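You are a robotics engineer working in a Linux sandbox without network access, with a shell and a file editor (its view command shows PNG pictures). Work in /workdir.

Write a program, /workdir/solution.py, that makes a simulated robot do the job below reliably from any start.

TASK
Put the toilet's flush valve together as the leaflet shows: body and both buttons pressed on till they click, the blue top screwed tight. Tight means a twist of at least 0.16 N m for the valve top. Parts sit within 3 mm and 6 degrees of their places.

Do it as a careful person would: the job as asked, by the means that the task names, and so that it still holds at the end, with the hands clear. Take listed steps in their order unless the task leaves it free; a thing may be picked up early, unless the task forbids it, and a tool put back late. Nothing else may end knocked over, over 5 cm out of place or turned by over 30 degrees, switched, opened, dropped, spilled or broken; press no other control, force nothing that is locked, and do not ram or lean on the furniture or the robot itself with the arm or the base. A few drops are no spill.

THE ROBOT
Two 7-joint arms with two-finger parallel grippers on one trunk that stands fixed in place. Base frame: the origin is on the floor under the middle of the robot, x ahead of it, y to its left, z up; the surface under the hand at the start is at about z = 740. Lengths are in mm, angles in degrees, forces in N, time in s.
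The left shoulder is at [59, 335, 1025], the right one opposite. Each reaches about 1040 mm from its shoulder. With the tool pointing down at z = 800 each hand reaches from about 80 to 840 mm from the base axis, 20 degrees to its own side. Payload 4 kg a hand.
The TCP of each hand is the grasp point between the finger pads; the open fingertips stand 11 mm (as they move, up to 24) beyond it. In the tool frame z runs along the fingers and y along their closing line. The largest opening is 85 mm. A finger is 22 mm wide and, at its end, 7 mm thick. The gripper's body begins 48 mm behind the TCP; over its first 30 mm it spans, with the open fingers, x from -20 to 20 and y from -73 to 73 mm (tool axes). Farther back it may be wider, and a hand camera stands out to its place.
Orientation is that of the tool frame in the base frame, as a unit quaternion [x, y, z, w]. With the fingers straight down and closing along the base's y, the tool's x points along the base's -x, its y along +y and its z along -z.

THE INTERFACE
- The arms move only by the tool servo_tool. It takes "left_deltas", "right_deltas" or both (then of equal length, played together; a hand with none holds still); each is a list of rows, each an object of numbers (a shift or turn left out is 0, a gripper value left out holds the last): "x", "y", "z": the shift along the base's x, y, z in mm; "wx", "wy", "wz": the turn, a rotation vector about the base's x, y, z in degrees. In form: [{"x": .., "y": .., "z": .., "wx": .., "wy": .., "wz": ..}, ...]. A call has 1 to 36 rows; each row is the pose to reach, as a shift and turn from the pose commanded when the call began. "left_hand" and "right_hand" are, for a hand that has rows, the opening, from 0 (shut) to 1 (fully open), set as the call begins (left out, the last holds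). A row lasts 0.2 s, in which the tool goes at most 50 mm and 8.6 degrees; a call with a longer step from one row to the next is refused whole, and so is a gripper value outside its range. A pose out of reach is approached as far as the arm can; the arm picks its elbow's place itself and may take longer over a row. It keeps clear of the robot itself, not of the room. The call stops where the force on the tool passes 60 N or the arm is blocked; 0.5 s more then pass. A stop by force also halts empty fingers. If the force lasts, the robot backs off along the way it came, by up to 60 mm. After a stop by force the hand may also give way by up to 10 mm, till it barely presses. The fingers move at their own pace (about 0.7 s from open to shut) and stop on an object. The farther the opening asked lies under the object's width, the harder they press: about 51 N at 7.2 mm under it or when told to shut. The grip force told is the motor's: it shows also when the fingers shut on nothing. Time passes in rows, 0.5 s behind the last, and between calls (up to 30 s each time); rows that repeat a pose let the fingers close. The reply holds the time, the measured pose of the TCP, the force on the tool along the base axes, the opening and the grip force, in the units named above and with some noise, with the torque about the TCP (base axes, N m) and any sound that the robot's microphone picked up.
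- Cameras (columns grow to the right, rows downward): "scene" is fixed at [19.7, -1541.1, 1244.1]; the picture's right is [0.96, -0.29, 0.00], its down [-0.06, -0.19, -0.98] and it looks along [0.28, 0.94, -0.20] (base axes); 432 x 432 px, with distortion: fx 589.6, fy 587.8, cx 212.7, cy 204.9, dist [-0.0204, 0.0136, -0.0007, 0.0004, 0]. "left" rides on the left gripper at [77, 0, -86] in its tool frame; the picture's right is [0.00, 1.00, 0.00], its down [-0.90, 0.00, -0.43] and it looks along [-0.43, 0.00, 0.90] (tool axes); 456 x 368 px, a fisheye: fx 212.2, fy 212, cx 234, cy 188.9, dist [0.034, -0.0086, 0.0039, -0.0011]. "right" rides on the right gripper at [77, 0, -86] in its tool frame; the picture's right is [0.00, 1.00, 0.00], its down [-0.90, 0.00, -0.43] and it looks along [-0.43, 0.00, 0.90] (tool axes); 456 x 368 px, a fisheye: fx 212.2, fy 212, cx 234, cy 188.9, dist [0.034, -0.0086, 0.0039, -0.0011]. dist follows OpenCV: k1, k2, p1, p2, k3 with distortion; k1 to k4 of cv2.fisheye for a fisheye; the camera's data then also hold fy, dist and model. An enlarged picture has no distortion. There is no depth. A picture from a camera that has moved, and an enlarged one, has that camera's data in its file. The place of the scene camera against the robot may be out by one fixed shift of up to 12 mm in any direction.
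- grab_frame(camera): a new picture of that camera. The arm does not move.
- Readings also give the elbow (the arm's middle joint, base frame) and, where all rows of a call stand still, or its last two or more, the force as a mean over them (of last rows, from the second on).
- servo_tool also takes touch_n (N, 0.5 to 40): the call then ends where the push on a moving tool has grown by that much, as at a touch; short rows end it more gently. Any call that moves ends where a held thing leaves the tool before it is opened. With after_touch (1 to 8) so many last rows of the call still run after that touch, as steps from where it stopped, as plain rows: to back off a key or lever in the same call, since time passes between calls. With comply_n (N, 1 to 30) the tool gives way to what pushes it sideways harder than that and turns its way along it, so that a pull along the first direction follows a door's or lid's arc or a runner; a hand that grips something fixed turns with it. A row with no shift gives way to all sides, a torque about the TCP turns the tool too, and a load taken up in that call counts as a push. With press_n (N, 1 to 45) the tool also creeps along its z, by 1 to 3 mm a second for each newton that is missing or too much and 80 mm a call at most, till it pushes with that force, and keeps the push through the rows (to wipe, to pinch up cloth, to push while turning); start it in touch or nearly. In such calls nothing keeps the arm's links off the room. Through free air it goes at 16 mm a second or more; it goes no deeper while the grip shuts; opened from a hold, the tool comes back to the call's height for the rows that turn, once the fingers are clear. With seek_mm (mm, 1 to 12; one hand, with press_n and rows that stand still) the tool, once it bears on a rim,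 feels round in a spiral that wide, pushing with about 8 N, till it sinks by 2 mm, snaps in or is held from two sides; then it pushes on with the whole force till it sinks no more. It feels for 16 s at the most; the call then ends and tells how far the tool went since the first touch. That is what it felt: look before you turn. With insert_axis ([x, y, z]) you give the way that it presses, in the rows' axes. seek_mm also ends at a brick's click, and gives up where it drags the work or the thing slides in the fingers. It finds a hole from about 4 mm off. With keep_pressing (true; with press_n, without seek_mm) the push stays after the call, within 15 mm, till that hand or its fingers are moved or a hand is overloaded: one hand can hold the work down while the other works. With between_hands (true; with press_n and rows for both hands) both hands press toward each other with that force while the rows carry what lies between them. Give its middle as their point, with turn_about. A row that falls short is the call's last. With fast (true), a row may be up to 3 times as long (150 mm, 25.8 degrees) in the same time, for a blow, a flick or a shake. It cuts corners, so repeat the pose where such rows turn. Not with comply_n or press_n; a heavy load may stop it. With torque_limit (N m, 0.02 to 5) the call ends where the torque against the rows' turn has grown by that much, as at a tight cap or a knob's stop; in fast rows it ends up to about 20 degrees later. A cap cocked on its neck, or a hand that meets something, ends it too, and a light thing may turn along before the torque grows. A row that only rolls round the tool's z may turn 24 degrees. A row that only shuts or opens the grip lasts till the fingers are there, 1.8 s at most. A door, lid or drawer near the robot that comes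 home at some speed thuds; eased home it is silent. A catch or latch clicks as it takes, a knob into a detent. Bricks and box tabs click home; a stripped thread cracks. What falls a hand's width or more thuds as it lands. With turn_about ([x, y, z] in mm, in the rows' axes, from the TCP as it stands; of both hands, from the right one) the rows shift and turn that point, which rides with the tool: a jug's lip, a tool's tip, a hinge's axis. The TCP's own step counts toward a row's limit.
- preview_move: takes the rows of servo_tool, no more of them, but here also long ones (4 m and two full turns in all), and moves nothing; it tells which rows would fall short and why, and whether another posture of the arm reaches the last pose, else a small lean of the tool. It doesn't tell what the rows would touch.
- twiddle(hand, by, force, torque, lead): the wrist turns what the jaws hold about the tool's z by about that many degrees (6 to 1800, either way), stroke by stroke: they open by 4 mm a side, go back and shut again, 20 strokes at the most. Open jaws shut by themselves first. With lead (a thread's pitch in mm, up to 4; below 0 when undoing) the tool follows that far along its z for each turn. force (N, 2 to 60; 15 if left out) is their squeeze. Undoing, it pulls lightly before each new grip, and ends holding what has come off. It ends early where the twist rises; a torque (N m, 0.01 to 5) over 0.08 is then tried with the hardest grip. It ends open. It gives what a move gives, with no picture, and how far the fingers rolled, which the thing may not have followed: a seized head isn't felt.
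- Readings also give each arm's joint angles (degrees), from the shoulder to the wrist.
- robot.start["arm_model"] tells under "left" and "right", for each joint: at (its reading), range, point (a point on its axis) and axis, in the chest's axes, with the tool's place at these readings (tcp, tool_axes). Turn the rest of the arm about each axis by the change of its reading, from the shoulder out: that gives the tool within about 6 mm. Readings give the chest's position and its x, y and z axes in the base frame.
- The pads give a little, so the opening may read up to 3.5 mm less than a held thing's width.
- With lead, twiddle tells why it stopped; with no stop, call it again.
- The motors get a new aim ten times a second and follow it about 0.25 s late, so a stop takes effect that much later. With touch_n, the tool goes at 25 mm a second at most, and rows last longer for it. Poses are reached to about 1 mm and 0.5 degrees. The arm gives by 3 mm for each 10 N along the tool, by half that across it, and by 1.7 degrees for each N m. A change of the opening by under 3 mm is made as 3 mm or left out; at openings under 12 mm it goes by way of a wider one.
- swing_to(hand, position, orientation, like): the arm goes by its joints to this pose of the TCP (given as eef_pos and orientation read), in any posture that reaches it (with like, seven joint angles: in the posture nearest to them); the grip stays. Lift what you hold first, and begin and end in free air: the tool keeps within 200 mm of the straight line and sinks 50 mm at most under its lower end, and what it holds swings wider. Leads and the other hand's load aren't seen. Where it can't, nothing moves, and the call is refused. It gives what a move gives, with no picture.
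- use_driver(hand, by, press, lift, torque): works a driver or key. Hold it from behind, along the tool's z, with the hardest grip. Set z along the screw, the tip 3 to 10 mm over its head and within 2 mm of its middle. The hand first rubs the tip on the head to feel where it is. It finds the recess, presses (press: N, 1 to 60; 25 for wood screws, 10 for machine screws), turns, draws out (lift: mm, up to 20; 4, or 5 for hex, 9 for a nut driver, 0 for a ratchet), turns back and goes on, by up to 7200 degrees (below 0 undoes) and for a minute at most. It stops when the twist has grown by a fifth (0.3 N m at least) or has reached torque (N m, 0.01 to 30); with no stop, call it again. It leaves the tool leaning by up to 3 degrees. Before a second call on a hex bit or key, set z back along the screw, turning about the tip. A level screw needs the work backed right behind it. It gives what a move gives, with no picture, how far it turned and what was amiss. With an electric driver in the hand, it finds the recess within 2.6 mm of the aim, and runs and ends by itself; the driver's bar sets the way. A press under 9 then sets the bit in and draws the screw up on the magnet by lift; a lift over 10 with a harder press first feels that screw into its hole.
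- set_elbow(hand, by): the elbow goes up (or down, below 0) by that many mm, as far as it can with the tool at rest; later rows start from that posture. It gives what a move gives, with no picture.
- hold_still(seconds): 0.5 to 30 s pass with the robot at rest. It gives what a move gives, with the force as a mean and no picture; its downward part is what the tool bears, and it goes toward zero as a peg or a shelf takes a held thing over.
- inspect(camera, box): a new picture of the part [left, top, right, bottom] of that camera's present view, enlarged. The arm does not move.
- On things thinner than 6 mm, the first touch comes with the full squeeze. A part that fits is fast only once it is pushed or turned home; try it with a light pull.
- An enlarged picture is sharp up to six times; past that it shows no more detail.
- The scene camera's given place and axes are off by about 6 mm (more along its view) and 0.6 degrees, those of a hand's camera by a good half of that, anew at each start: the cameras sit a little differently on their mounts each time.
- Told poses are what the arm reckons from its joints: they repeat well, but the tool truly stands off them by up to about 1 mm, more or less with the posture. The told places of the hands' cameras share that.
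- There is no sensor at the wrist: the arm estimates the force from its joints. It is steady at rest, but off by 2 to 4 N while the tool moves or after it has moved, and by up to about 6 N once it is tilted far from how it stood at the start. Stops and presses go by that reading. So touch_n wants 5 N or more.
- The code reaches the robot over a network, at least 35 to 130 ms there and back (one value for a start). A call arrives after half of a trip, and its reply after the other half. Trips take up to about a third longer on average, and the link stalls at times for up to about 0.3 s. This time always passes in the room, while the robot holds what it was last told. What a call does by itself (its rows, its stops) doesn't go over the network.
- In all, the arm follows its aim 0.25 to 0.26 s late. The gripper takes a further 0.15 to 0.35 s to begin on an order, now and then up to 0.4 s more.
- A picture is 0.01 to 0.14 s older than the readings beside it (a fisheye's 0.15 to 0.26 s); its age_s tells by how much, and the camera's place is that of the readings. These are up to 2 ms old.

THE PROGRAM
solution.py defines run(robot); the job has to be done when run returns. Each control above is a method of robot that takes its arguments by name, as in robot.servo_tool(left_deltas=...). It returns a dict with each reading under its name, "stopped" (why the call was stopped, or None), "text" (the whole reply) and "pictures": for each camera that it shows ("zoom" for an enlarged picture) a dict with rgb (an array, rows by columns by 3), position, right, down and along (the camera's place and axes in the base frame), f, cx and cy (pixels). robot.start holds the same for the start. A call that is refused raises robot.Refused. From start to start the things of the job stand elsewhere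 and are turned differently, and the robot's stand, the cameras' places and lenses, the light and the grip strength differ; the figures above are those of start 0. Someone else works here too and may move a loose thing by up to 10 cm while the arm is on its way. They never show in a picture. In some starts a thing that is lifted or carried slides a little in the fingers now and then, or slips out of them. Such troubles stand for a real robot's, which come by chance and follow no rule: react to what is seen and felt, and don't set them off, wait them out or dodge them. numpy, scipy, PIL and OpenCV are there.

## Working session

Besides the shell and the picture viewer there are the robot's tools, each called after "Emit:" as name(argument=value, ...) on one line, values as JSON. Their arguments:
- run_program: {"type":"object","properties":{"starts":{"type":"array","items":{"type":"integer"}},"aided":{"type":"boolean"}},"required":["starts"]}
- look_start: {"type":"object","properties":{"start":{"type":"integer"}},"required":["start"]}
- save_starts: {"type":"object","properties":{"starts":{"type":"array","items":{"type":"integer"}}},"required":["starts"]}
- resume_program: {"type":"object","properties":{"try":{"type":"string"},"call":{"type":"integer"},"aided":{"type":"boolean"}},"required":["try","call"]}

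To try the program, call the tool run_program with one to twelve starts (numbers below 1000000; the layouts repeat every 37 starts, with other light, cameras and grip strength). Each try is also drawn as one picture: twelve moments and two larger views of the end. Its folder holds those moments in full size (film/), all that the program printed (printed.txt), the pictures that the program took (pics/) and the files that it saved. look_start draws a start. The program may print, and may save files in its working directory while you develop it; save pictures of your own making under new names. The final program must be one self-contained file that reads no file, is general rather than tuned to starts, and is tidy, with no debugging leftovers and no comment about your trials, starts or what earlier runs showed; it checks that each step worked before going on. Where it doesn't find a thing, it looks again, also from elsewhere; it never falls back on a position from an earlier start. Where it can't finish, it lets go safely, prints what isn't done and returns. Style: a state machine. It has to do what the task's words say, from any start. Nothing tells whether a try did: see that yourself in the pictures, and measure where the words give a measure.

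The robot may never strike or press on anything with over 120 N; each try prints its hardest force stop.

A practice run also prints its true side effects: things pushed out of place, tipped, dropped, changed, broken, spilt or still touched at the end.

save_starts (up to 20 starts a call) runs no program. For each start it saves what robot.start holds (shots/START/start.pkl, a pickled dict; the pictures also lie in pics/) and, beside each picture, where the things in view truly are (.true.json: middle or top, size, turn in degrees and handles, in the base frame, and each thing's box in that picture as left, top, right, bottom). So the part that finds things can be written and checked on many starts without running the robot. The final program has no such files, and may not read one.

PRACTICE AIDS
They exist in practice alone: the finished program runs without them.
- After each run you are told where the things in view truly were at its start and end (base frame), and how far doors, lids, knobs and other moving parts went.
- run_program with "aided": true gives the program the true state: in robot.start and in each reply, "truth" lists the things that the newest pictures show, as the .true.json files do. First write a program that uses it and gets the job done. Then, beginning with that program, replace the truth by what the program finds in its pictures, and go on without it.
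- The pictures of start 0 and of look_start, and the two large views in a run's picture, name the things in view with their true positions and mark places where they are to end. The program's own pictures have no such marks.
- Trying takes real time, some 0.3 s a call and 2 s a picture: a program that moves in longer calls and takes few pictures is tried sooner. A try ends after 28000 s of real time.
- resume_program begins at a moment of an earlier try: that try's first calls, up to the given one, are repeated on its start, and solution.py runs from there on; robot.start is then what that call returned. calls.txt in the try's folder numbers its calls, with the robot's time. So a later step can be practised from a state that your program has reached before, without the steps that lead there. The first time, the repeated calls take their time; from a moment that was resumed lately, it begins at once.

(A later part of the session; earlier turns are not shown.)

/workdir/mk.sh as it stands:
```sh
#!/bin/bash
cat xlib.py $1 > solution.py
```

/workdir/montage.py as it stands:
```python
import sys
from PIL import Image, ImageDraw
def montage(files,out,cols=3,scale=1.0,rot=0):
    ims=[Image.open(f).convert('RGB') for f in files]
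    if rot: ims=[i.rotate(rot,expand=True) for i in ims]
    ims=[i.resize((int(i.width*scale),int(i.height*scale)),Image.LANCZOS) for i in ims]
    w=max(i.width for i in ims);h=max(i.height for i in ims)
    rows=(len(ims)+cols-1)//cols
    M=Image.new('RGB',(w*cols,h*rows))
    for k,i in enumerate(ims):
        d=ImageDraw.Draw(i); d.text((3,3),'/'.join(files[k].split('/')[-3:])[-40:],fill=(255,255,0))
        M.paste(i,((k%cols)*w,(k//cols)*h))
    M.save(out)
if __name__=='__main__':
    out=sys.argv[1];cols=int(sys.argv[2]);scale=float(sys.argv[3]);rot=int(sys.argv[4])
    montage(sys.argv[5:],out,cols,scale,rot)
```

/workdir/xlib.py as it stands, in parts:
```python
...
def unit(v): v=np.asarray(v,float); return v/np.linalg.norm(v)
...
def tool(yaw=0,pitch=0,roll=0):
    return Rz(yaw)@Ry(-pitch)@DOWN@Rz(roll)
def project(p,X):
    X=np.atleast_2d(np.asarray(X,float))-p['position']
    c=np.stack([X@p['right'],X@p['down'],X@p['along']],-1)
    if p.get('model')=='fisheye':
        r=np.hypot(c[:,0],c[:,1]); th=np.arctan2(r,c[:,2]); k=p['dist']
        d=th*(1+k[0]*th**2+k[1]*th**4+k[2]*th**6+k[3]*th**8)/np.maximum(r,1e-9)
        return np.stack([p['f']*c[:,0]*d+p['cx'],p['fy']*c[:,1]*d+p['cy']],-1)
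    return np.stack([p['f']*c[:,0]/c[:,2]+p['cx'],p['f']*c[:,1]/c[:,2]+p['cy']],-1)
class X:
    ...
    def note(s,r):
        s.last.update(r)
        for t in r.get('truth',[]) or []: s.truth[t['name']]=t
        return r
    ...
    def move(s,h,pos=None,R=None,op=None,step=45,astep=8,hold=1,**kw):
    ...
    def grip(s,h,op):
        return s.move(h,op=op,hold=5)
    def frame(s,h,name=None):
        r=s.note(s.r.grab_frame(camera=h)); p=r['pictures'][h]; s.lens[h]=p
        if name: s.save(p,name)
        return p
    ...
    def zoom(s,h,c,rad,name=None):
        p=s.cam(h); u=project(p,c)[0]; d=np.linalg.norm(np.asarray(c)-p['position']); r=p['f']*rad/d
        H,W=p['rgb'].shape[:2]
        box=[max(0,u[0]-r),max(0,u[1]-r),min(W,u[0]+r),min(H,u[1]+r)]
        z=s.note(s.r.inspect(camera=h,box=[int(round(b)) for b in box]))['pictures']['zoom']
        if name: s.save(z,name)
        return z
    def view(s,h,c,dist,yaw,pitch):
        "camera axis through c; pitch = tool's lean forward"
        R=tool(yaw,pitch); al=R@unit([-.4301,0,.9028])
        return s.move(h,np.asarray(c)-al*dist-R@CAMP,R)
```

View /workdir/m.png

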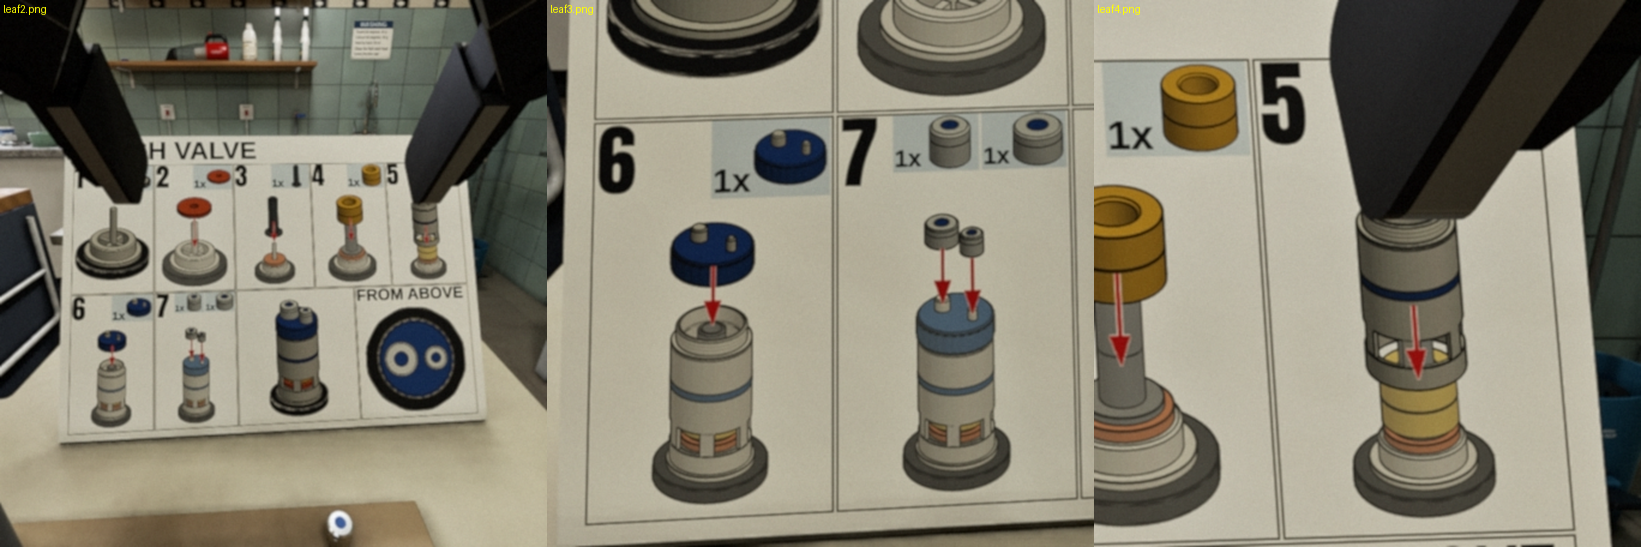

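View /workdir/m2.png

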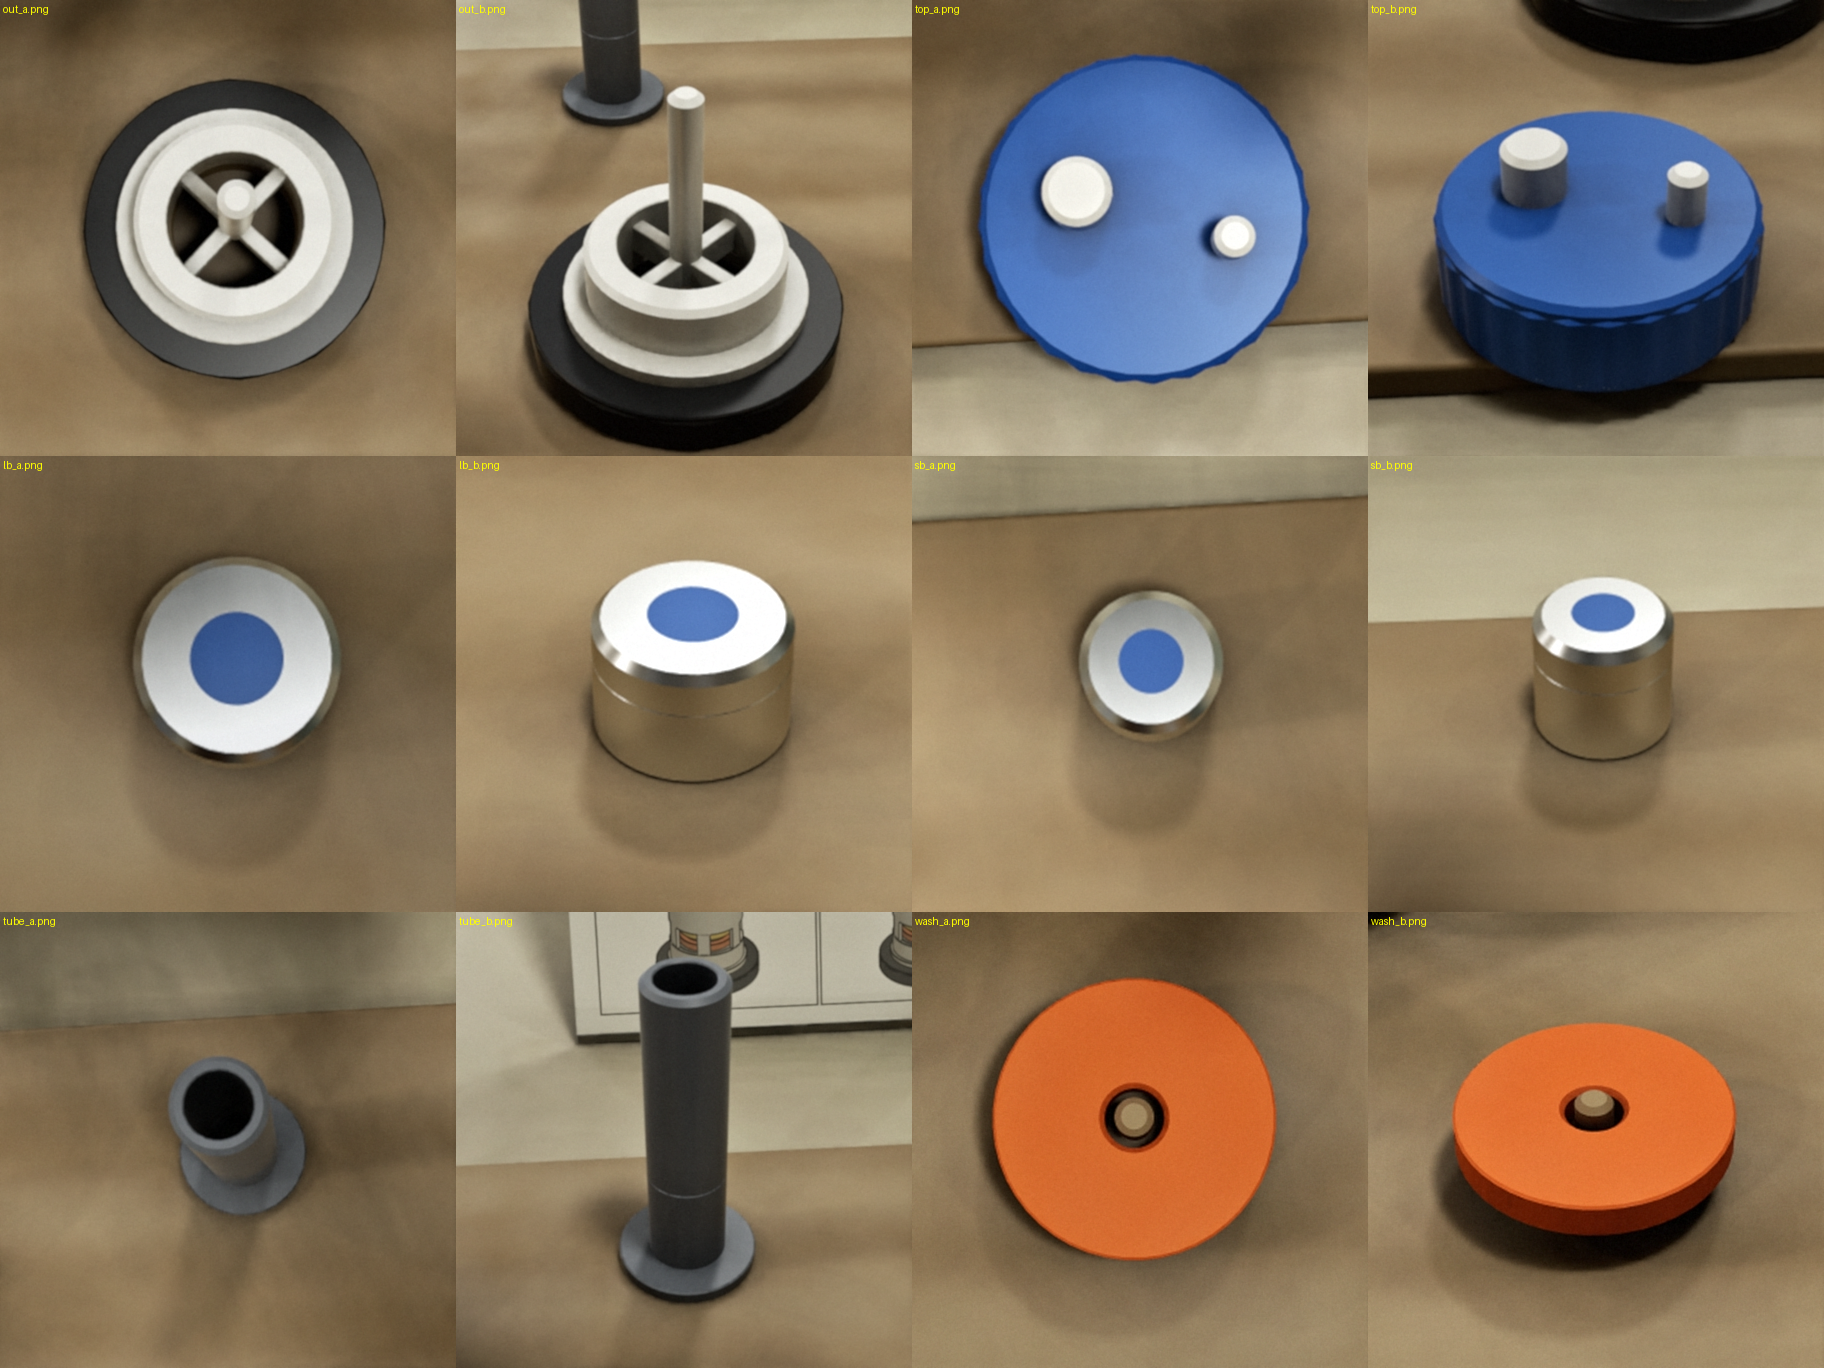

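View /workdir/m3.png

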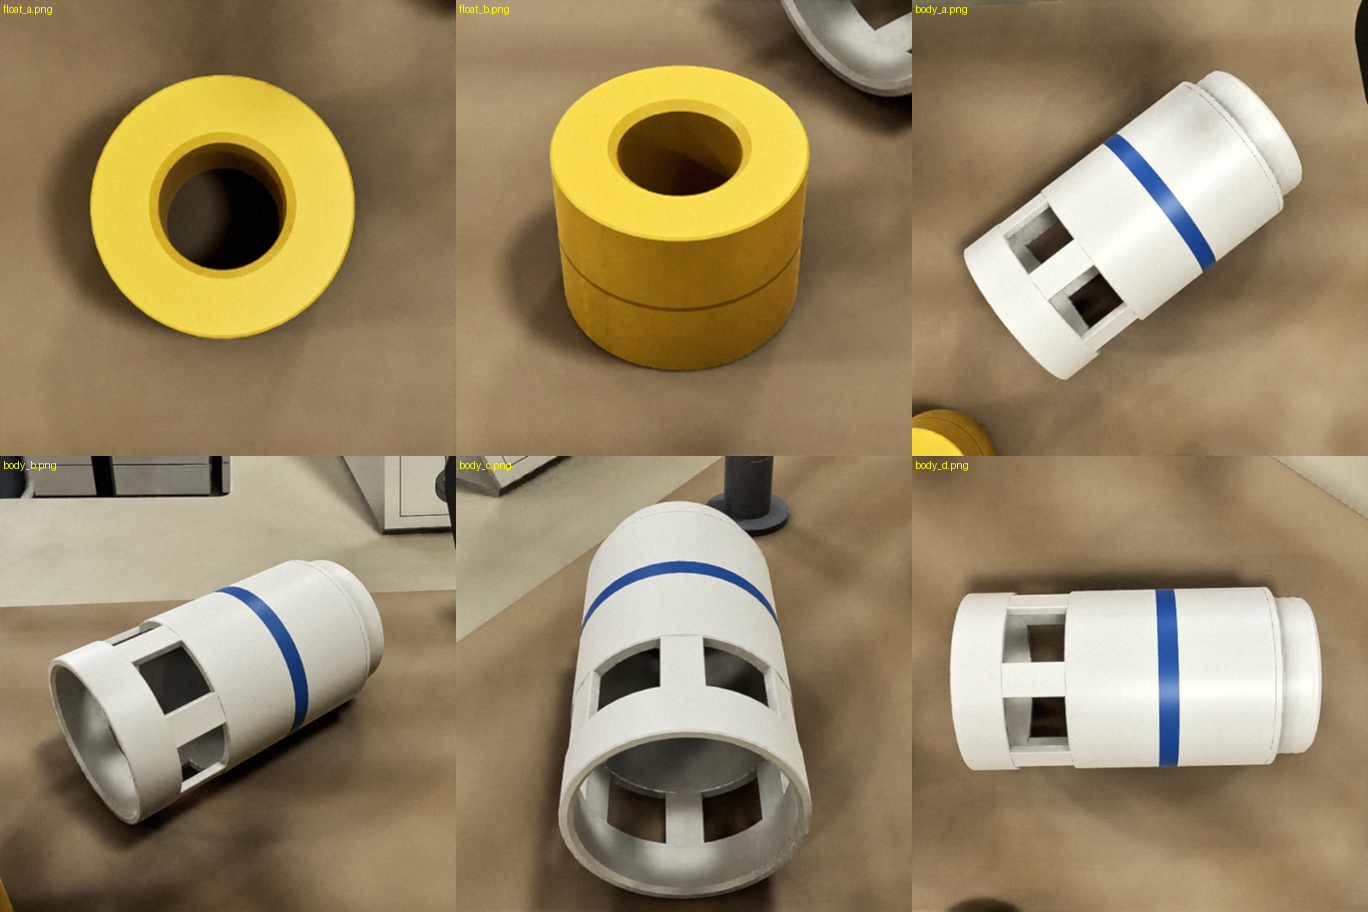

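```bash
cd /workdir && cat > meas.py <<'EOF'
import numpy as np, cv2, pickle, sys
from scipy.optimize import least_squares
from scipy.ndimage import map_coordinates, gaussian_filter
from xlib import project, unit
def basis(a):
    u=unit(np.cross(a,[0.3,0.5,0.81])); return u,np.cross(a,u)
def pts(p,o,a,r,h,arc,n=60):
    c=o+a*h; v=p['position']-c; u=unit(v-a*(v@a)); w=np.cross(a,u)
    lo,hi=arc
    t=np.radians(np.concatenate([np.linspace(lo,hi,n//2),-np.linspace(lo,hi,n//2)]))
    P=c+r*(np.outer(np.cos(t),u)+np.outer(np.sin(t),w)); T=-np.outer(np.sin(t),u)+np.outer(np.cos(t),w)
    return P,T
def search(p,P,T,rng):
    U=project(p,P); D=project(p,P+0.01*T)-U; D/=np.linalg.norm(D,axis=1)[:,None]; N=np.stack([D[:,1],-D[:,0]],1)
    s=np.arange(-rng,rng+.01,.25); Q=U[:,None]+s[None,:,None]*N[:,None]
    if 'sm' not in p: p['sm']=gaussian_filter(np.sqrt(p['rgb'].astype(float)),(0.8,0.8,0))
    v=np.stack([map_coordinates(p['sm'][...,k],[Q[...,1],Q[...,0]],order=3,mode='nearest') for k in range(3)],-1)
    g=np.linalg.norm(np.gradient(v,axis=1),axis=2)
    i=g.argmax(1); ok=(i>0)&(i<len(s)-1)
    return U+s[i][:,None]*N,N,ok
def measure(files,o,a,circles,out,rngs=(10,6,4,3,2),shift=None):
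    ps=[pickle.load(open(f,'rb')) for f in files]; a=unit(a)
    x=np.concatenate([np.zeros(3*len(ps)),np.array([c[:2] for c in circles],float).ravel()]); 
    if shift is not None: x[:3*len(ps)]=np.ravel(shift)
    x0=x.copy(); k=3*len(ps)
    for it,rng in enumerate(rngs):
        obs=[]
        for i,p in enumerate(ps):
            for j,c in enumerate(circles):
                if c[2][i] is None or (it<2 and not c[3]): continue
                P,T=pts(p,o+x[3*i:3*i+3],a,x[k+2*j],x[k+2*j+1],c[2][i]); obs.append((i,j)+search(p,P,T,rng))
        def res(x):
            R=[]
            for i,j,Q,N,ok in obs:
                P,T=pts(ps[i],o+x[3*i:3*i+3],a,x[k+2*j],x[k+2*j+1],circles[j][2][i]); R.append((((project(ps[i],P)-Q)*N).sum(1))[ok])
            w=np.array([[100 if 'r' in c[3] else .3,100 if 'h' in c[3] else .3] for c in circles]).ravel()
            return np.concatenate(R+[(x[k:]-x0[k:])*w,x[:k]*0.1])
        x=least_squares(res,x,loss='soft_l1',f_scale=.5).x
    print(out,'shift',x[:k].round(1)); 
    for j,c in enumerate(circles): print('   ',c[:2],x[k+2*j:k+2*j+2].round(2))
    ims=[]
    for i,p in enumerate(ps):
        im=cv2.resize(p['rgb'][...,::-1],None,fx=1.6,fy=1.6,interpolation=cv2.INTER_CUBIC)
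        for j,c in enumerate(circles):
            if c[2][i] is None: continue
            for u in project(p,pts(p,o+x[3*i:3*i+3],a,x[k+2*j],x[k+2*j+1],c[2][i],40)[0]): cv2.circle(im,tuple(np.int32(((u+.5)*1.6-.5)*16)),18,(0,255,0),-1,cv2.LINE_AA,4)
        ims.append(im[::-1,::-1])
    cv2.imwrite(out,np.hstack(ims))
    return x
EOF
cat > m1.py <<'EOF'
from meas import *
D='runs/003_start0/'
# near / far crossing points of circles read along the centre column of the oblique views
def ray(p,u): return unit(p['right']*(u[0]-p['cx'])/p['f']+p['down']*(u[1]-p['cy'])/p['f']+p['along'])
def circ(name,near,far,col):
    p=pickle.load(open(D+name+'.pkl','rb'))
    return [ray(p,(455-col,455-v)) for v in (near,far)],p
def solve(name,col,ref,items):
    # ref: (near,far,r,h) known circle gives the axis position
    (a,b),p=circ(name,ref[0],ref[1],col)
    s=lambda d: np.hypot(d[0],d[1])/-d[2]
    H=2*ref[2]/(s(b)-s(a)); X=H*(s(a)+s(b))/2; camz=ref[3]+H
    print(name,'dist',X,H)
    for nm,near,far,r in items:
        (a,b),_=circ(name,near,far or near,col)
        if far: Hh=2*X/(s(a)+s(b)); print('  ',nm,'r',round(Hh*(s(b)-s(a))/2,1),'h',round(camz-Hh,1))
        else: print('  ',nm,'r',r,'h',round(camz-(X-r)/s(a),1))
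solve('wash_b',226,(1206-912,1023-912,21.5,6),[('chamf',1131-912,1085-912,0),('bot',1235-912,None,22)])
solve('float_b',225,(237,66,21.5,34),[('chamf',196,99,0),('hole',196,111,0),('groove',309,None,22),('bot',371,None,22)])
EOF
python3 m1.py
cat > m2.py <<'EOF'
from meas import *
D='runs/003_start0/'
F=(0,180);N=(0,75);Z=np.array([0,0,1.])
def go(n,o,c,**k): measure([D+n+'_a.pkl',D+n+'_b.pkl'],np.array(o,float),Z,c,n+'_fit.png',**k)
go('wash',[373,171,756],[(22,5.5,[F,None],'rh'),(21.5,6,[None,F],'h'),(22,0,[None,N],'r'),(5.3,6,[F,F],''),(4.6,5.3,[F,(110,180)],'')],rngs=(30,10,3,2,2))
go('float',[398,268,748],[(22,33.5,[F,None],'rh'),(21.5,34,[None,F],'h'),(22,0,[None,N],'r'),(12,34,[F,F],''),(10.5,32.5,[F,(110,180)],''),(22,17,[None,N],'')],rngs=(30,10,3,2,2))
EOF
python3 m2.py
```

```text
wash_b dist 171.2322014823122 146.5781218686835
   chamf r 5.4 h 6.1
   bot r 22 h 0.6
float_b dist 159.59355529827334 143.07497721645024
   chamf r 12.2 h 34.0
   hole r 10.7 h 32.5
   groove r 22 h 17.2
   bot r 22 h 0.5
wash_fit.png shift [ 3.7  0.7  0.6  4.  -0.   1.4]
    (22, 5.5) [22.   5.5]
    (21.5, 6) [22.2  6. ]
    (22, 0) [22.    0.46]
    (5.3, 6) [5.43 6.46]
    (4.6, 5.3) [4.59 5.68]
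float_fit.png shift [ 2.5 -0.5  0.4  3.   0.2  1.3]
    (22, 33.5) [22.  33.5]
    (21.5, 34) [22.11 34.  ]
    (22, 0) [22.    0.21]
    (12, 34) [12.22 34.47]
    (10.5, 32.5) [10.65 32.95]
    (22, 17) [22.59 18.29]
```

```bash
cd /workdir && cat >> m1.py <<'EOF'
solve('out_b',230,(305,183,24,30),[('bore',290,198,0),('tip',102,87,0),('tipch',109,None,4),('chamf',317,None,25.7),('spigbot',355,None,25.7),('flangetop',378,None,31.5),('flangebot',388,None,31.5),('basetop',418,None,40),('basebot',450,None,40)])
solve('top_b',231,(297,112,27.5,19),[('chamf',308,None,28.5),('rib',318,None,29.5),('bot',390,None,29.5)])
solve('lb_b',237,(675-456,561-456,11.8,17),[('dot',642-456,587-456,0),('chamf',688-456,None,13),('line',716-456,None,13),('bot',782-456,None,13)])
solve('sb_b',235,(653-456,577-456,7.8,17),[('dot',632-456,593-456,0),('chamf',665-456,None,9),('line',694-456,None,9),('bot',760-456,None,9)])
solve('tube_b',230,(1001-912,957-912,8.2,84),[('bore',996-912,962-912,0),('chamf',1008-912,None,9.8),('line',1197-912,None,9.8),('tbot',1271-912,None,9.8),('flangetop',1290-912,None,18),('bot',1302-912,None,18)])
EOF
python3 m1.py | tail -32
```

```text
   bot r 22 h 0.5
out_b dist 180.55312967288663 154.19213800827802
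   bore r 18.1 h 29.3
   tip r 3.2 h 73.3
   tipch r 4 h 71.9
   chamf r 25.7 h 27.7
   spigbot r 25.7 h 14.4
   flangetop r 31.5 h 12.6
   flangebot r 31.5 h 8.9
   basetop r 40 h 8.0
   basebot r 40 h -4.4
top_b dist 177.13459209633103 138.99654831067923
   chamf r 28.5 h 17.4
   rib r 29.5 h 16.0
   bot r 29.5 h -1.6
lb_b dist 170.26752293141087 129.48774522541444
   dot r 5.7 h 17.3
   chamf r 13 h 16.0
   line r 13 h 11.5
   bot r 13 h 0.6
sb_b dist 168.80768278094172 128.96781640333128
   dot r 4.0 h 17.3
   chamf r 9 h 16.1
   line r 9 h 11.5
   bot r 9 h 0.6
tube_b dist 153.2433452733979 87.99482085790858
   bore r 6.3 h 83.9
   chamf r 9.8 h 83.5
   line r 9.8 h 36.6
   tbot r 9.8 h 13.4
   flangetop r 18 h 16.3
   bot r 18 h 12.2
```

```bash
cd /workdir && cat > m2.py <<'EOF'
from meas import *
D='runs/003_start0/'
F=(0,180);N=(0,75);Z=np.array([0,0,1.])
def go(n,o,c,**k): measure([D+n+'_a.pkl',D+n+'_b.pkl'],np.array(o,float),Z,c,n+'_fit.png',**k)
go('out',[441,35,748],[(40,11,[F,None],'r'),(40,0,[None,(0,60)],'rh'),(39,12,[None,(0,60)],''),(30.3,15.5,[F,(0,100)],'s'),(30.5,12,[None,N],''),(23.5,30,[None,F],''),(25,28.5,[None,N],''),(25,16,[None,N],''),(17,30,[F,F],'s'),(4,70.5,[(60,180),N],''),(2.6,72,[F,(100,180)],'h')],rngs=(16,8,3,2,2))
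go('top',[326,56,748],[(29.3,16.5,[F,None],'r'),(29.3,0,[None,(0,60)],'rh'),(28.6,17.5,[F,N],''),(27.3,19,[None,F],'s')],rngs=(16,8,3,2,2))
go('lb',[497,-178,748],[(13,15.8,[F,N],'r'),(13,0,[None,(0,60)],'rh'),(11.8,17,[F,F],'s'),(5.7,17,[F,F],'s')],rngs=(30,8,3,2,2))
go('sb',[584,-150,748],[(9,15.8,[F,N],'r'),(9,0,[None,(0,60)],'rh'),(7.8,17,[F,F],'s'),(4,17,[F,F],'s')],rngs=(20,8,3,2,2))
go('tube',[554,60,748],[(18,3,[(0,80),(0,120)],'r'),(18,0,[None,(0,60)],'rh'),(9,82.5,[F,N],'h'),(6.6,84,[F,F],'h'),(9,3,[None,N],'')],rngs=(12,8,3,2,2))
EOF
python3 m2.py;  python3 montage.py m.png 1 0.9 0 out_fit.png tube_fit.png
```

```text
out_fit.png shift [ 3.5 -1.7 -6.5  4.  -1.2 -5.8]
    (40, 11) [40.   24.05]
    (40, 0) [40.  0.]
    (39, 12) [41.12 14.42]
    (30.3, 15.5) [32.67 19.51]
    (30.5, 12) [31.99 14.94]
    (23.5, 30) [23.9  30.23]
    (25, 28.5) [25.25 29.13]
    (25, 16) [25.85 17.63]
    (17, 30) [17.66 34.57]
    (4, 70.5) [ 4.33 71.02]
    (2.6, 72) [ 4.76 72.  ]
top_fit.png shift [ 2.5 -1.   1.7 -4.5 -0.7  5.7]
    (29.3, 16.5) [29.3  20.86]
    (29.3, 0) [29.3 -0. ]
    (28.6, 17.5) [29.33 17.64]
    (27.3, 19) [29.52 17.92]
lb_fit.png shift [  4.4  -0.8 -31.9  -4.4  -1.4   7. ]
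    (13, 15.8) [13.   15.38]
    (13, 0) [13.  0.]
    (11.8, 17) [11.89 16.63]
    (5.7, 17) [ 9.04 14.13]
sb_fit.png shift [  6.2  -0.5 -61.4  31.   -0.6 -25.8]
    (9, 15.8) [ 9.   18.67]
    (9, 0) [ 9. -0.]
    (7.8, 17) [ 8.17 19.43]
    (4, 17) [ 6.66 19.4 ]
tube_fit.png shift [ 2.3 -0.6  4.   7.1 -0.9 -3.5]
    (18, 3) [18.    0.08]
    (18, 0) [18.  0.]
    (9, 82.5) [ 7.05 82.5 ]
    (6.6, 84) [ 7.01 84.  ]
    (9, 3) [8.93 2.21]
```

View /workdir/m.png

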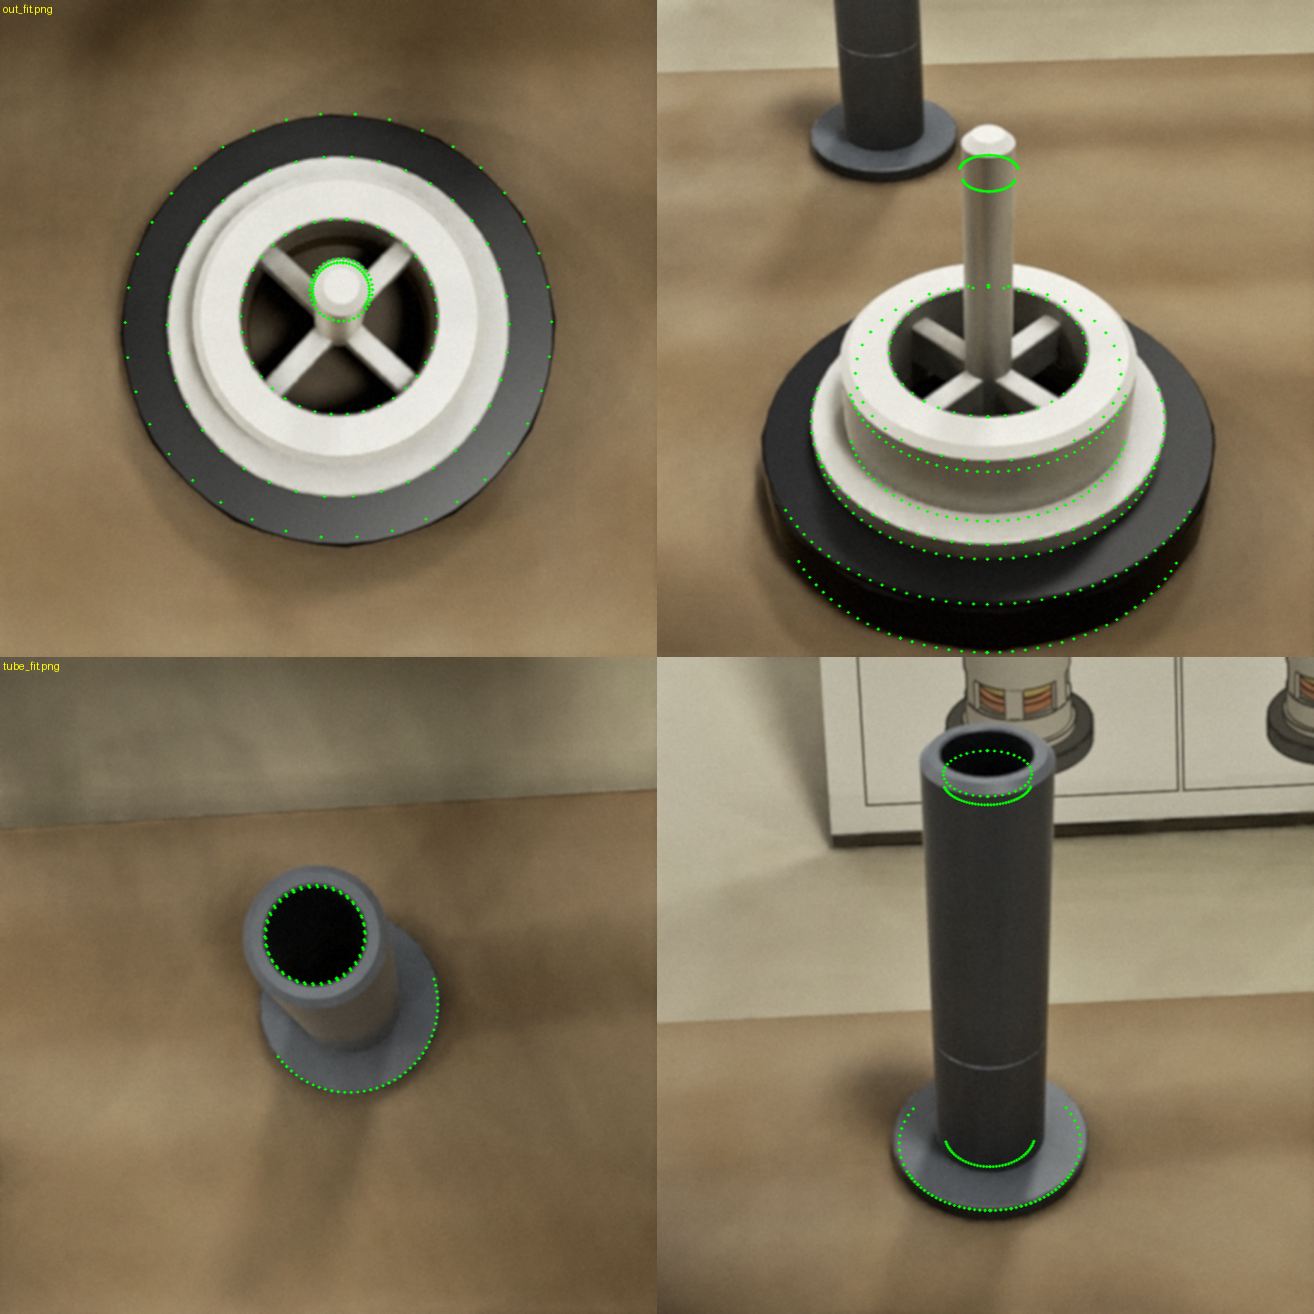

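```bash
cd /workdir && cat >> xlib.py <<'EOF'
def ext(w): return 11+57.15*(np.sqrt(1-((w/2-5.3)/57.15)**2)-0.759)
EOF
cat > e2.py <<'EOF'
def run(robot):
    x=X(robot)
    T={k:np.array(v['centre']) for k,v in x.truth.items()}
    x.move('left',[450,330,1100],tool(20,0))
    print(robot.preview_move(right_deltas=[dict(x=400,y=0,z=-300)])['text'])
    print(robot.preview_move(right_deltas=[dict(wz=100)]))
    print(robot.preview_move(right_deltas=[dict(wz=-100),dict(wz=-200)]))
    x.move('right',[400,-100,790],tool(0,0))
    for w in (85,70,59,44,26,0):
        x.move('right',[400,-100,748+ext(w)+5],tool(0,0),op=w,hold=4)
        r=x.move('right',[400,-100,748+ext(w)-5],tool(0,0),step=1,touch_n=6)
        print('w',w,'ext',r['right_eef_pos'][2]-748,ext(w))
        x.move('right',[400,-100,790],tool(0,0))
        if w in(85,44,0): x.frame('right','fing%d'%w)
    print(r['text'])
    P=np.array([470,0,1000.])
    print(robot.swing_to(hand='left',position=[470,230,1090],orientation=list(Rot.from_matrix(tool(-90,65)).as_quat()))['text'])
    x.note(robot.hold_still(seconds=.5))
    x.view('left',P+[0,0,0],230,-90,65)
    for n,k,rad,w,hz in [('large flush button','lb',25,26,4),('small flush button','sb',25,18,4),('valve top','top',42,59,4),('lift tube','tube',55,19,62),('valve outlet','out',55,50,19)]:
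        c=T[n].copy(); c[2]=748+hz+ext(w)
        R=tool(-90,0)
        x.move('right',c*[1,1,0]+[0,0,900],R,op=min(85,w+20))
        x.move('right',c,R); x.grip('right',0)
        x.frame('right',k+'_h0'); x.zoom('right',c+[0,0,-15],rad,k+'_h')
        x.move('right',c*[1,1,0]+[0,0,900],R)
        x.move('right',P,R)
        print(n,robot.hold_still(seconds=1)['right_wrist_force'])
        x.zoom('left',P+[0,0,-ext(w)-hz+x.truth[n]['size'][2]/2],rad,k+'_s')
        if k=='lb':
            x.frame('left','hand_a'); x.zoom('left',P+[0,0,60],120,'hand_a2')
        x.move('right',P,tool(-90,-60))
        x.zoom('left',P+tool(-90,-60)[:,2]*(ext(w)+hz),rad,k+'_u')
        x.move('right',P,R)
        x.move('right',c*[1,1,0]+[0,0,900],R)
        x.move('right',c,R); x.grip('right',min(85,w+20))
        x.move('right',c*[1,1,0]+[0,0,900],R)
    x.move('right',P,tool(0,0),op=85)
    x.frame('left','hand_b'); x.zoom('left',P+[0,0,60],120,'hand_b2')
EOF
./mk.sh e2.py
```

```text
(no output)
```

Emit:
run_program(starts=[0], aided=true)

```text
start 0: the program ran to its end; ended at 172 s after 114 calls; force stops 0; side effects: none; picture: runs/004_start0/film.png
truly, at the start (base frame, mm): valve outlet middle [441.0, 35.0, 784.0], turned -133.0 degrees; outlet washer middle [373.0, 171.0, 759.0], turned -87.0 degrees; lift tube middle [554.0, 60.0, 790.0], turned -158.0 degrees; ring float middle [398.0, 268.0, 765.0], turned -87.0 degrees; valve body middle [491.0, 191.0, 777.0], turned -53.0 degrees; valve top middle [326.0, 56.0, 762.0], turned -106.0 degrees; large flush button middle [497.0, -178.0, 756.0], turned -57.0 degrees; small flush button middle [584.0, -150.0, 756.0], turned 166.0 degrees; flush valve board middle [450.0, 55.0, 752.0],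 turned -87.0 degrees; flush valve leaflet middle [774.0, -104.0, 873.0], turned -86.0 degrees
truly, at the end (base frame, mm): valve outlet middle [441.0, 32.0, 784.0], turned -137.0 degrees; outlet washer middle [373.0, 171.0, 759.0], turned -87.0 degrees; lift tube middle [548.0, 62.0, 790.0], turned -158.0 degrees; ring float middle [398.0, 268.0, 765.0], turned -87.0 degrees; valve body middle [483.0, 184.0, 777.0], turned -142.0 degrees; valve top middle [326.0, 56.0, 762.0], turned -105.0 degrees; large flush button middle [497.0, -178.0, 756.0], turned -56.0 degrees; small flush button middle [583.0, -149.0, 756.0], turned 166.0 degrees; flush valve board middle [450.0, 55.0, 752.0], turned -87.0 degrees; flush valve leaflet middle [774.0, -104.0, 873.0], turned -86.0 degrees
truly, parts that move: brown carton right top flap turns from 90 (shut) to 0 (open) degrees: -0 at the start, -0 to -0 on the way, -0 at the end; brown carton back top flap turns from 90 (shut) to 0 (open) degrees: 0 at the start, 0 to 0 on the way, 0 at the end; brown carton back wall turns from 90 (shut) to 0 (open) degrees: 178 at the start, 178 to 178 on the way, 178 at the end
0.5, -0.5] open 79.2 0.1 stop None pics [] t 121.7
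right move err [-0.8  0.1  0.3] 0.2 F [-0.2, 0.7, 0.5] open 79.2 0.0 stop None pics [] t 123.1
right move err [-13.9   9.6   2. ] 5.4 F [-26.3, 0.2, 2.8] open 39.1 0.1 stop None pics [] t 125.3
right move err [11.7  1.1 23.6] 2.9 F [-1.0, 0.1, -0.9] open 39.1 0.0 stop stopped in row 3 (left hand): the arm was blocked; the commanded pose is now the measured one pics [] t 126.5
right move err [-0.8  0.3  1.1] 0.8 F [-1.8, 0.0, 0.3] open 0.0 39.7 stop None pics [] t 128.8
right move err [ -2.6  -3.7 -18.5] 2.9 F [-0.4, -3.1, -16.7] open 0.0 39.5 stop None pics [] t 130.3
right move err [ 3.   4.5 19.8] 3.1 F [0.3, 0.2, 0.3] open 0.0 39.7 stop None pics [] t 131.9
lift tube [0.0, 0.9, -0.1]
right move err [ 0.  -1.3 -0.8] 0.4 F [-1.0, -0.8, 0.9] open 0.0 39.3 stop None pics [] t 136.2
right move err [-0.4  0.6 -0.8] 0.4 F [0.2, 0.0, -0.4] open 0.0 39.6 stop None pics [] t 138.9
right move err [1.  0.8 8.9] 3.4 F [-6.4, -5.1, 11.5] open 0.0 39.6 stop None pics [] t 140.6
right move err [ 9.9  0.8 21.1] 1.2 F [2.2, -6.3, 37.1] open 0.0 39.8 stop None pics [] t 141.8
right move err [ -4.4   2.4 -11.5] 1.6 F [-0.7, -3.4, 24.6] open 40.8 0.7 stop None pics [] t 144.1
right move err [ -7.2  -6.  -23.1] 4.7 F [0.7, -1.8, -6.7] open 38.9 0.0 stop None pics [] t 145.4
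right move err [10.9 -0.5  2.7] 4.7 F [22.4, 8.6, -5.2] open 70.0 0.1 stop None pics [] t 146.9
right move err [-10.7   3.1   2.1] 4.8 F [-0.3, 1.1, 1.1] open 70.0 0.1 stop None pics [] t 148.4
right move err [0.5 0.1 1. ] 0.2 F [0.5, 1.9, 3.5] open 50.4 49.5 stop None pics [] t 150.6
right move err [-1.2 -0.9 -1.3] 0.6 F [-1.2, -0.9, -2.8] open 50.4 50.1 stop None pics [] t 152.6
right move err [1.  0.8 0.7] 0.8 F [-0.6, 1.7, -0.4] open 50.4 49.7 stop None pics [] t 154.0
valve outlet [-0.5, 1.9, -0.2]
right move err [ 0.5 -0.2 -0.2] 0.2 F [-1.8, -0.5, -0.5] open 50.4 49.9 stop None pics [] t 158.3
right move err [0.  0.1 0. ] 0.3 F [-0.1, 1.1, -0.4] open 50.4 50.3 stop None pics [] t 161.0
right move err [ 0.1 -0.3  0.7] 0.7 F [-0.2, -0.7, 1.0] open 50.4 49.9 stop None pics [] t 162.4
right move err [0.2 1.3 2.2] 0.6 F [0.8, 2.4, 4.9] open 50.4 49.1 stop None pics [] t 163.8
right move err [-0.2  0.1  0. ] 0.2 F [0.4, 2.1, 0.5] open 70.3 0.2 stop None pics [] t 167.1
right move err [-1.3 -5.  -5.8] 0.8 F [-1.0, -2.5, -6.6] open 70.3 0.1 stop None pics [] t 168.5
right move err [0.9 3.9 3.2] 0.8 F [-0.4, 2.0, 0.9] open 85.2 0.0 stop None pics [] t 171.8
```

```bash
cd /workdir/runs/004_start0; head -75 printed.txt | grep -v "^left_\|^chest" | cut -c1-420; python3 ../../montage.py /workdir/m.png 4 0.9 180 lb_h.png lb_s.png lb_u.png hand_a2.png sb_h.png sb_s.png sb_u.png hand_b2.png top_h.png top_s.png top_u.png fing44.png out_h.png out_s.png out_u.png fing0.png
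```

```text
left move err [ 0.  -0.6  0.1] 0.2 F [1.6, -3.3, -1.3] open 85.2 0.1 stop None pics [] t 1.4
right hand would fall short: row 1 (row 1: joint 4 at its end (1 is at the shoulder); short by 101.0 mm and 0.0 degrees; no clear posture reaches the last pose from here; it does with the tool turned by [21.0, -21.0, 0.0] degrees about the base axes)
{'stopped': None, 'text': 'right hand would fall short: row 1 (row 1: joint 6, 7 at its end (1 is at the shoulder); short by 1.0 mm and 23.0 degrees; another posture of the arm reaches the last pose)', 'right hand would fall short': 'row 1 (row 1: joint 6, 7 at its end (1 is at the shoulder); short by 1.0 mm and 23.0 degrees; another posture of the arm reaches the last pose)', 'truth': [{'name': 'valve outlet', 'cent
{'stopped': None, 'text': 'every row is in reach', 'every row is in reach': '', 'truth': [{'name': 'valve outlet', 'centre': [441.0, 35.0, 784.0], 'size': [80.0, 80.0, 72.0], 'yaw': -133.0, 'tilt': 0, 'foot_top_z': [748.0, 820.0]}, {'name': 'outlet washer', 'centre': [373.0, 171.0, 759.0], 'size': [44.0, 44.0, 6.0], 'yaw': -87.0, 'tilt': 0, 'foot_top_z': [756.0, 762.0]}, {'name': 'lift tube', 'centre': [554.0, 60.0, 
right move err [-0.4 -0.6 -0.1] 0.1 F [0.2, 0.1, 0.0] open 85.2 0.1 stop None pics [] t 4.0
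right move err [ 0.1  0.  -0. ] 0.1 F [-1.4, 0.6, 0.1] open 85.2 0.1 stop None pics [] t 5.7
right move err [0.  0.4 4.7] 0.3 F [-0.6, 1.0, 1.5] open 85.2 0.5 stop stopped in row 9 (right hand): the force on the tool changed by as much as was asked; the commanded pose now lies on the row's line, as far along as the tool got pics [] t 8.1
w 85 ext 10.700000000000045 11.008429761688753
right move err [-0.2 -0.1 -0.3] 0.2 F [-0.8, 1.5, 0.7] open 85.2 0.1 stop None pics [] t 9.2
right move err [ 0.4 -0.2  0.3] 0.1 F [-0.8, 0.9, -0.7] open 70.3 0.2 stop None pics [] t 11.0
right move err [0.4 0.3 4.5] 0.1 F [0.1, 1.4, 0.6] open 70.3 0.4 stop stopped in row 10 (right hand): the force on the tool changed by as much as was asked; the commanded pose now lies on the row's line, as far along as the tool got pics [] t 13.6
w 70 ext 15.899999999999977 16.449705274768256
right move err [0.  0.5 0.5] 0.2 F [-0.5, 1.4, 0.5] open 70.3 0.0 stop None pics [] t 14.7
right move err [ 0.1 -0.6 -0.4] 0.5 F [-0.2, 1.1, -0.6] open 59.2 0.1 stop None pics [] t 16.3
right move err [-0.3 -0.4  4.7] 0.1 F [-0.8, 0.8, 1.1] open 59.2 0.3 stop stopped in row 9 (right hand): the force on the tool changed by as much as was asked; the commanded pose now lies on the row's line, as far along as the tool got pics [] t 18.7
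w 59 ext 19.100000000000023 19.396526362760035
right move err [-0.1  0.2 -0.3] 0.0 F [-0.9, -0.1, -0.8] open 59.2 0.0 stop None pics [] t 19.7
right move err [0.4 0.3 0.1] 0.1 F [0.3, 0.1, 0.5] open 44.4 0.1 stop None pics [] t 21.4
right move err [-0.2 -0.3  4.5] 0.1 F [-0.1, 1.0, 0.3] open 44.4 0.1 stop stopped in row 10 (right hand): the force on the tool changed by as much as was asked; the commanded pose now lies on the row's line, as far along as the tool got pics [] t 24.1
w 44 ext 21.799999999999955 22.278730684866936
right move err [ 1.3  0.8 -0.1] 0.1 F [-0.9, 0.8, 0.2] open 44.4 0.1 stop None pics [] t 25.1
right move err [-1.  -0.1  0. ] 0.1 F [0.3, 1.4, -0.3] open 26.4 0.0 stop None pics [] t 27.0
right move err [-0.1 -0.4  4.5] 0.1 F [-0.9, 0.7, 0.5] open 26.4 0.2 stop stopped in row 11 (right hand): the force on the tool changed by as much as was asked; the commanded pose now lies on the row's line, as far along as the tool got pics [] t 29.7
w 26 ext 23.799999999999955 24.252051631587385
right move err [-0.3  0.3 -0.2] 0.2 F [0.1, 1.2, 0.2] open 26.4 0.0 stop None pics [] t 30.8
right move err [ 0.1 -0.2  0.5] 0.4 F [0.1, 0.8, 0.2] open 0.0 37.8 stop None pics [] t 32.4
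right move err [0.3 0.  4.4] 0.2 F [0.6, 0.8, 0.6] open 0.0 38.4 stop stopped in row 10 (right hand): the force on the tool changed by as much as was asked; the commanded pose now lies on the row's line, as far along as the tool got pics [] t 35.0
w 0 ext 23.899999999999977 24.52686253266345
right move err [-0.3  0.5  0.1] 0.3 F [-0.1, 1.0, -0.1] open 0.0 37.7 stop None pics [] t 36.1
time_s: 35.0
right_eef_pos: [400.3, -100.0, 771.9]
right_orientation: [0.0, 1.0, 0.001, -0.001]
right_wrist_force: [0.6, 0.8, 0.6]
right_ft_torque: [0.16, -0.08, 0.22]
right_opening: 0.0
right_grasp_force: 38.4
right_joint angles: [17.9, 40.7, -22.9, 112.4, 28.0, 32.4, 120.1]
right_elbow: [321.0, -251.9, 1344.9]
right joints allow a turn about the tool's z of: [360.0, -90.0]
stopped in row 10 (right hand): the force on the tool changed by as much as was asked; the commanded pose now lies on the row's line, as far along as the tool got
time_s: 47.5
right_eef_pos: [399.7, -99.5, 789.9]
right_orientation: [0.0, 1.0, -0.001, 0.002]
right_wrist_force: [0.1, 1.4, -0.3]
right_ft_torque: [-0.02, -0.1, 0.09]
right_opening: 0.0
right_grasp_force: 37.8
right_joint angles: [17.3, 38.6, -24.3, 112.1, 27.1, 34.9, 120.5]
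right_elbow: [310.0, -257.7, 1355.0]
left move err [-0.2 -0.  -0.5] 0.4 F [1.0, -2.9, -1.0] open 85.2 0.1 stop None pics [] t 50.1
right move err [-0.1  0.1 -0.2] 0.3 F [0.0, 1.3, -0.1] open 46.4 0.2 stop None pics [] t 53.3
right move err [-0.2 -0.1 -0.2] 0.4 F [0.3, 0.5, -0.6] open 46.4 0.1 stop None pics [] t 54.8
right move err [ 0.2 -0.1  0.4] 0.1 F [0.1, 0.3, -0.3] open 25.9 51.5 stop None pics [] t 57.2
right move err [ 0.3 -0.1  0.5] 0.2 F [-0.6, 1.7, 0.3] open 25.9 51.0 stop None pics [] t 59.1
right move err [-0.9  0.5 -0.1] 0.4 F [0.1, 0.4, -0.1] open 25.9 50.9 stop None pics [] t 61.0
```

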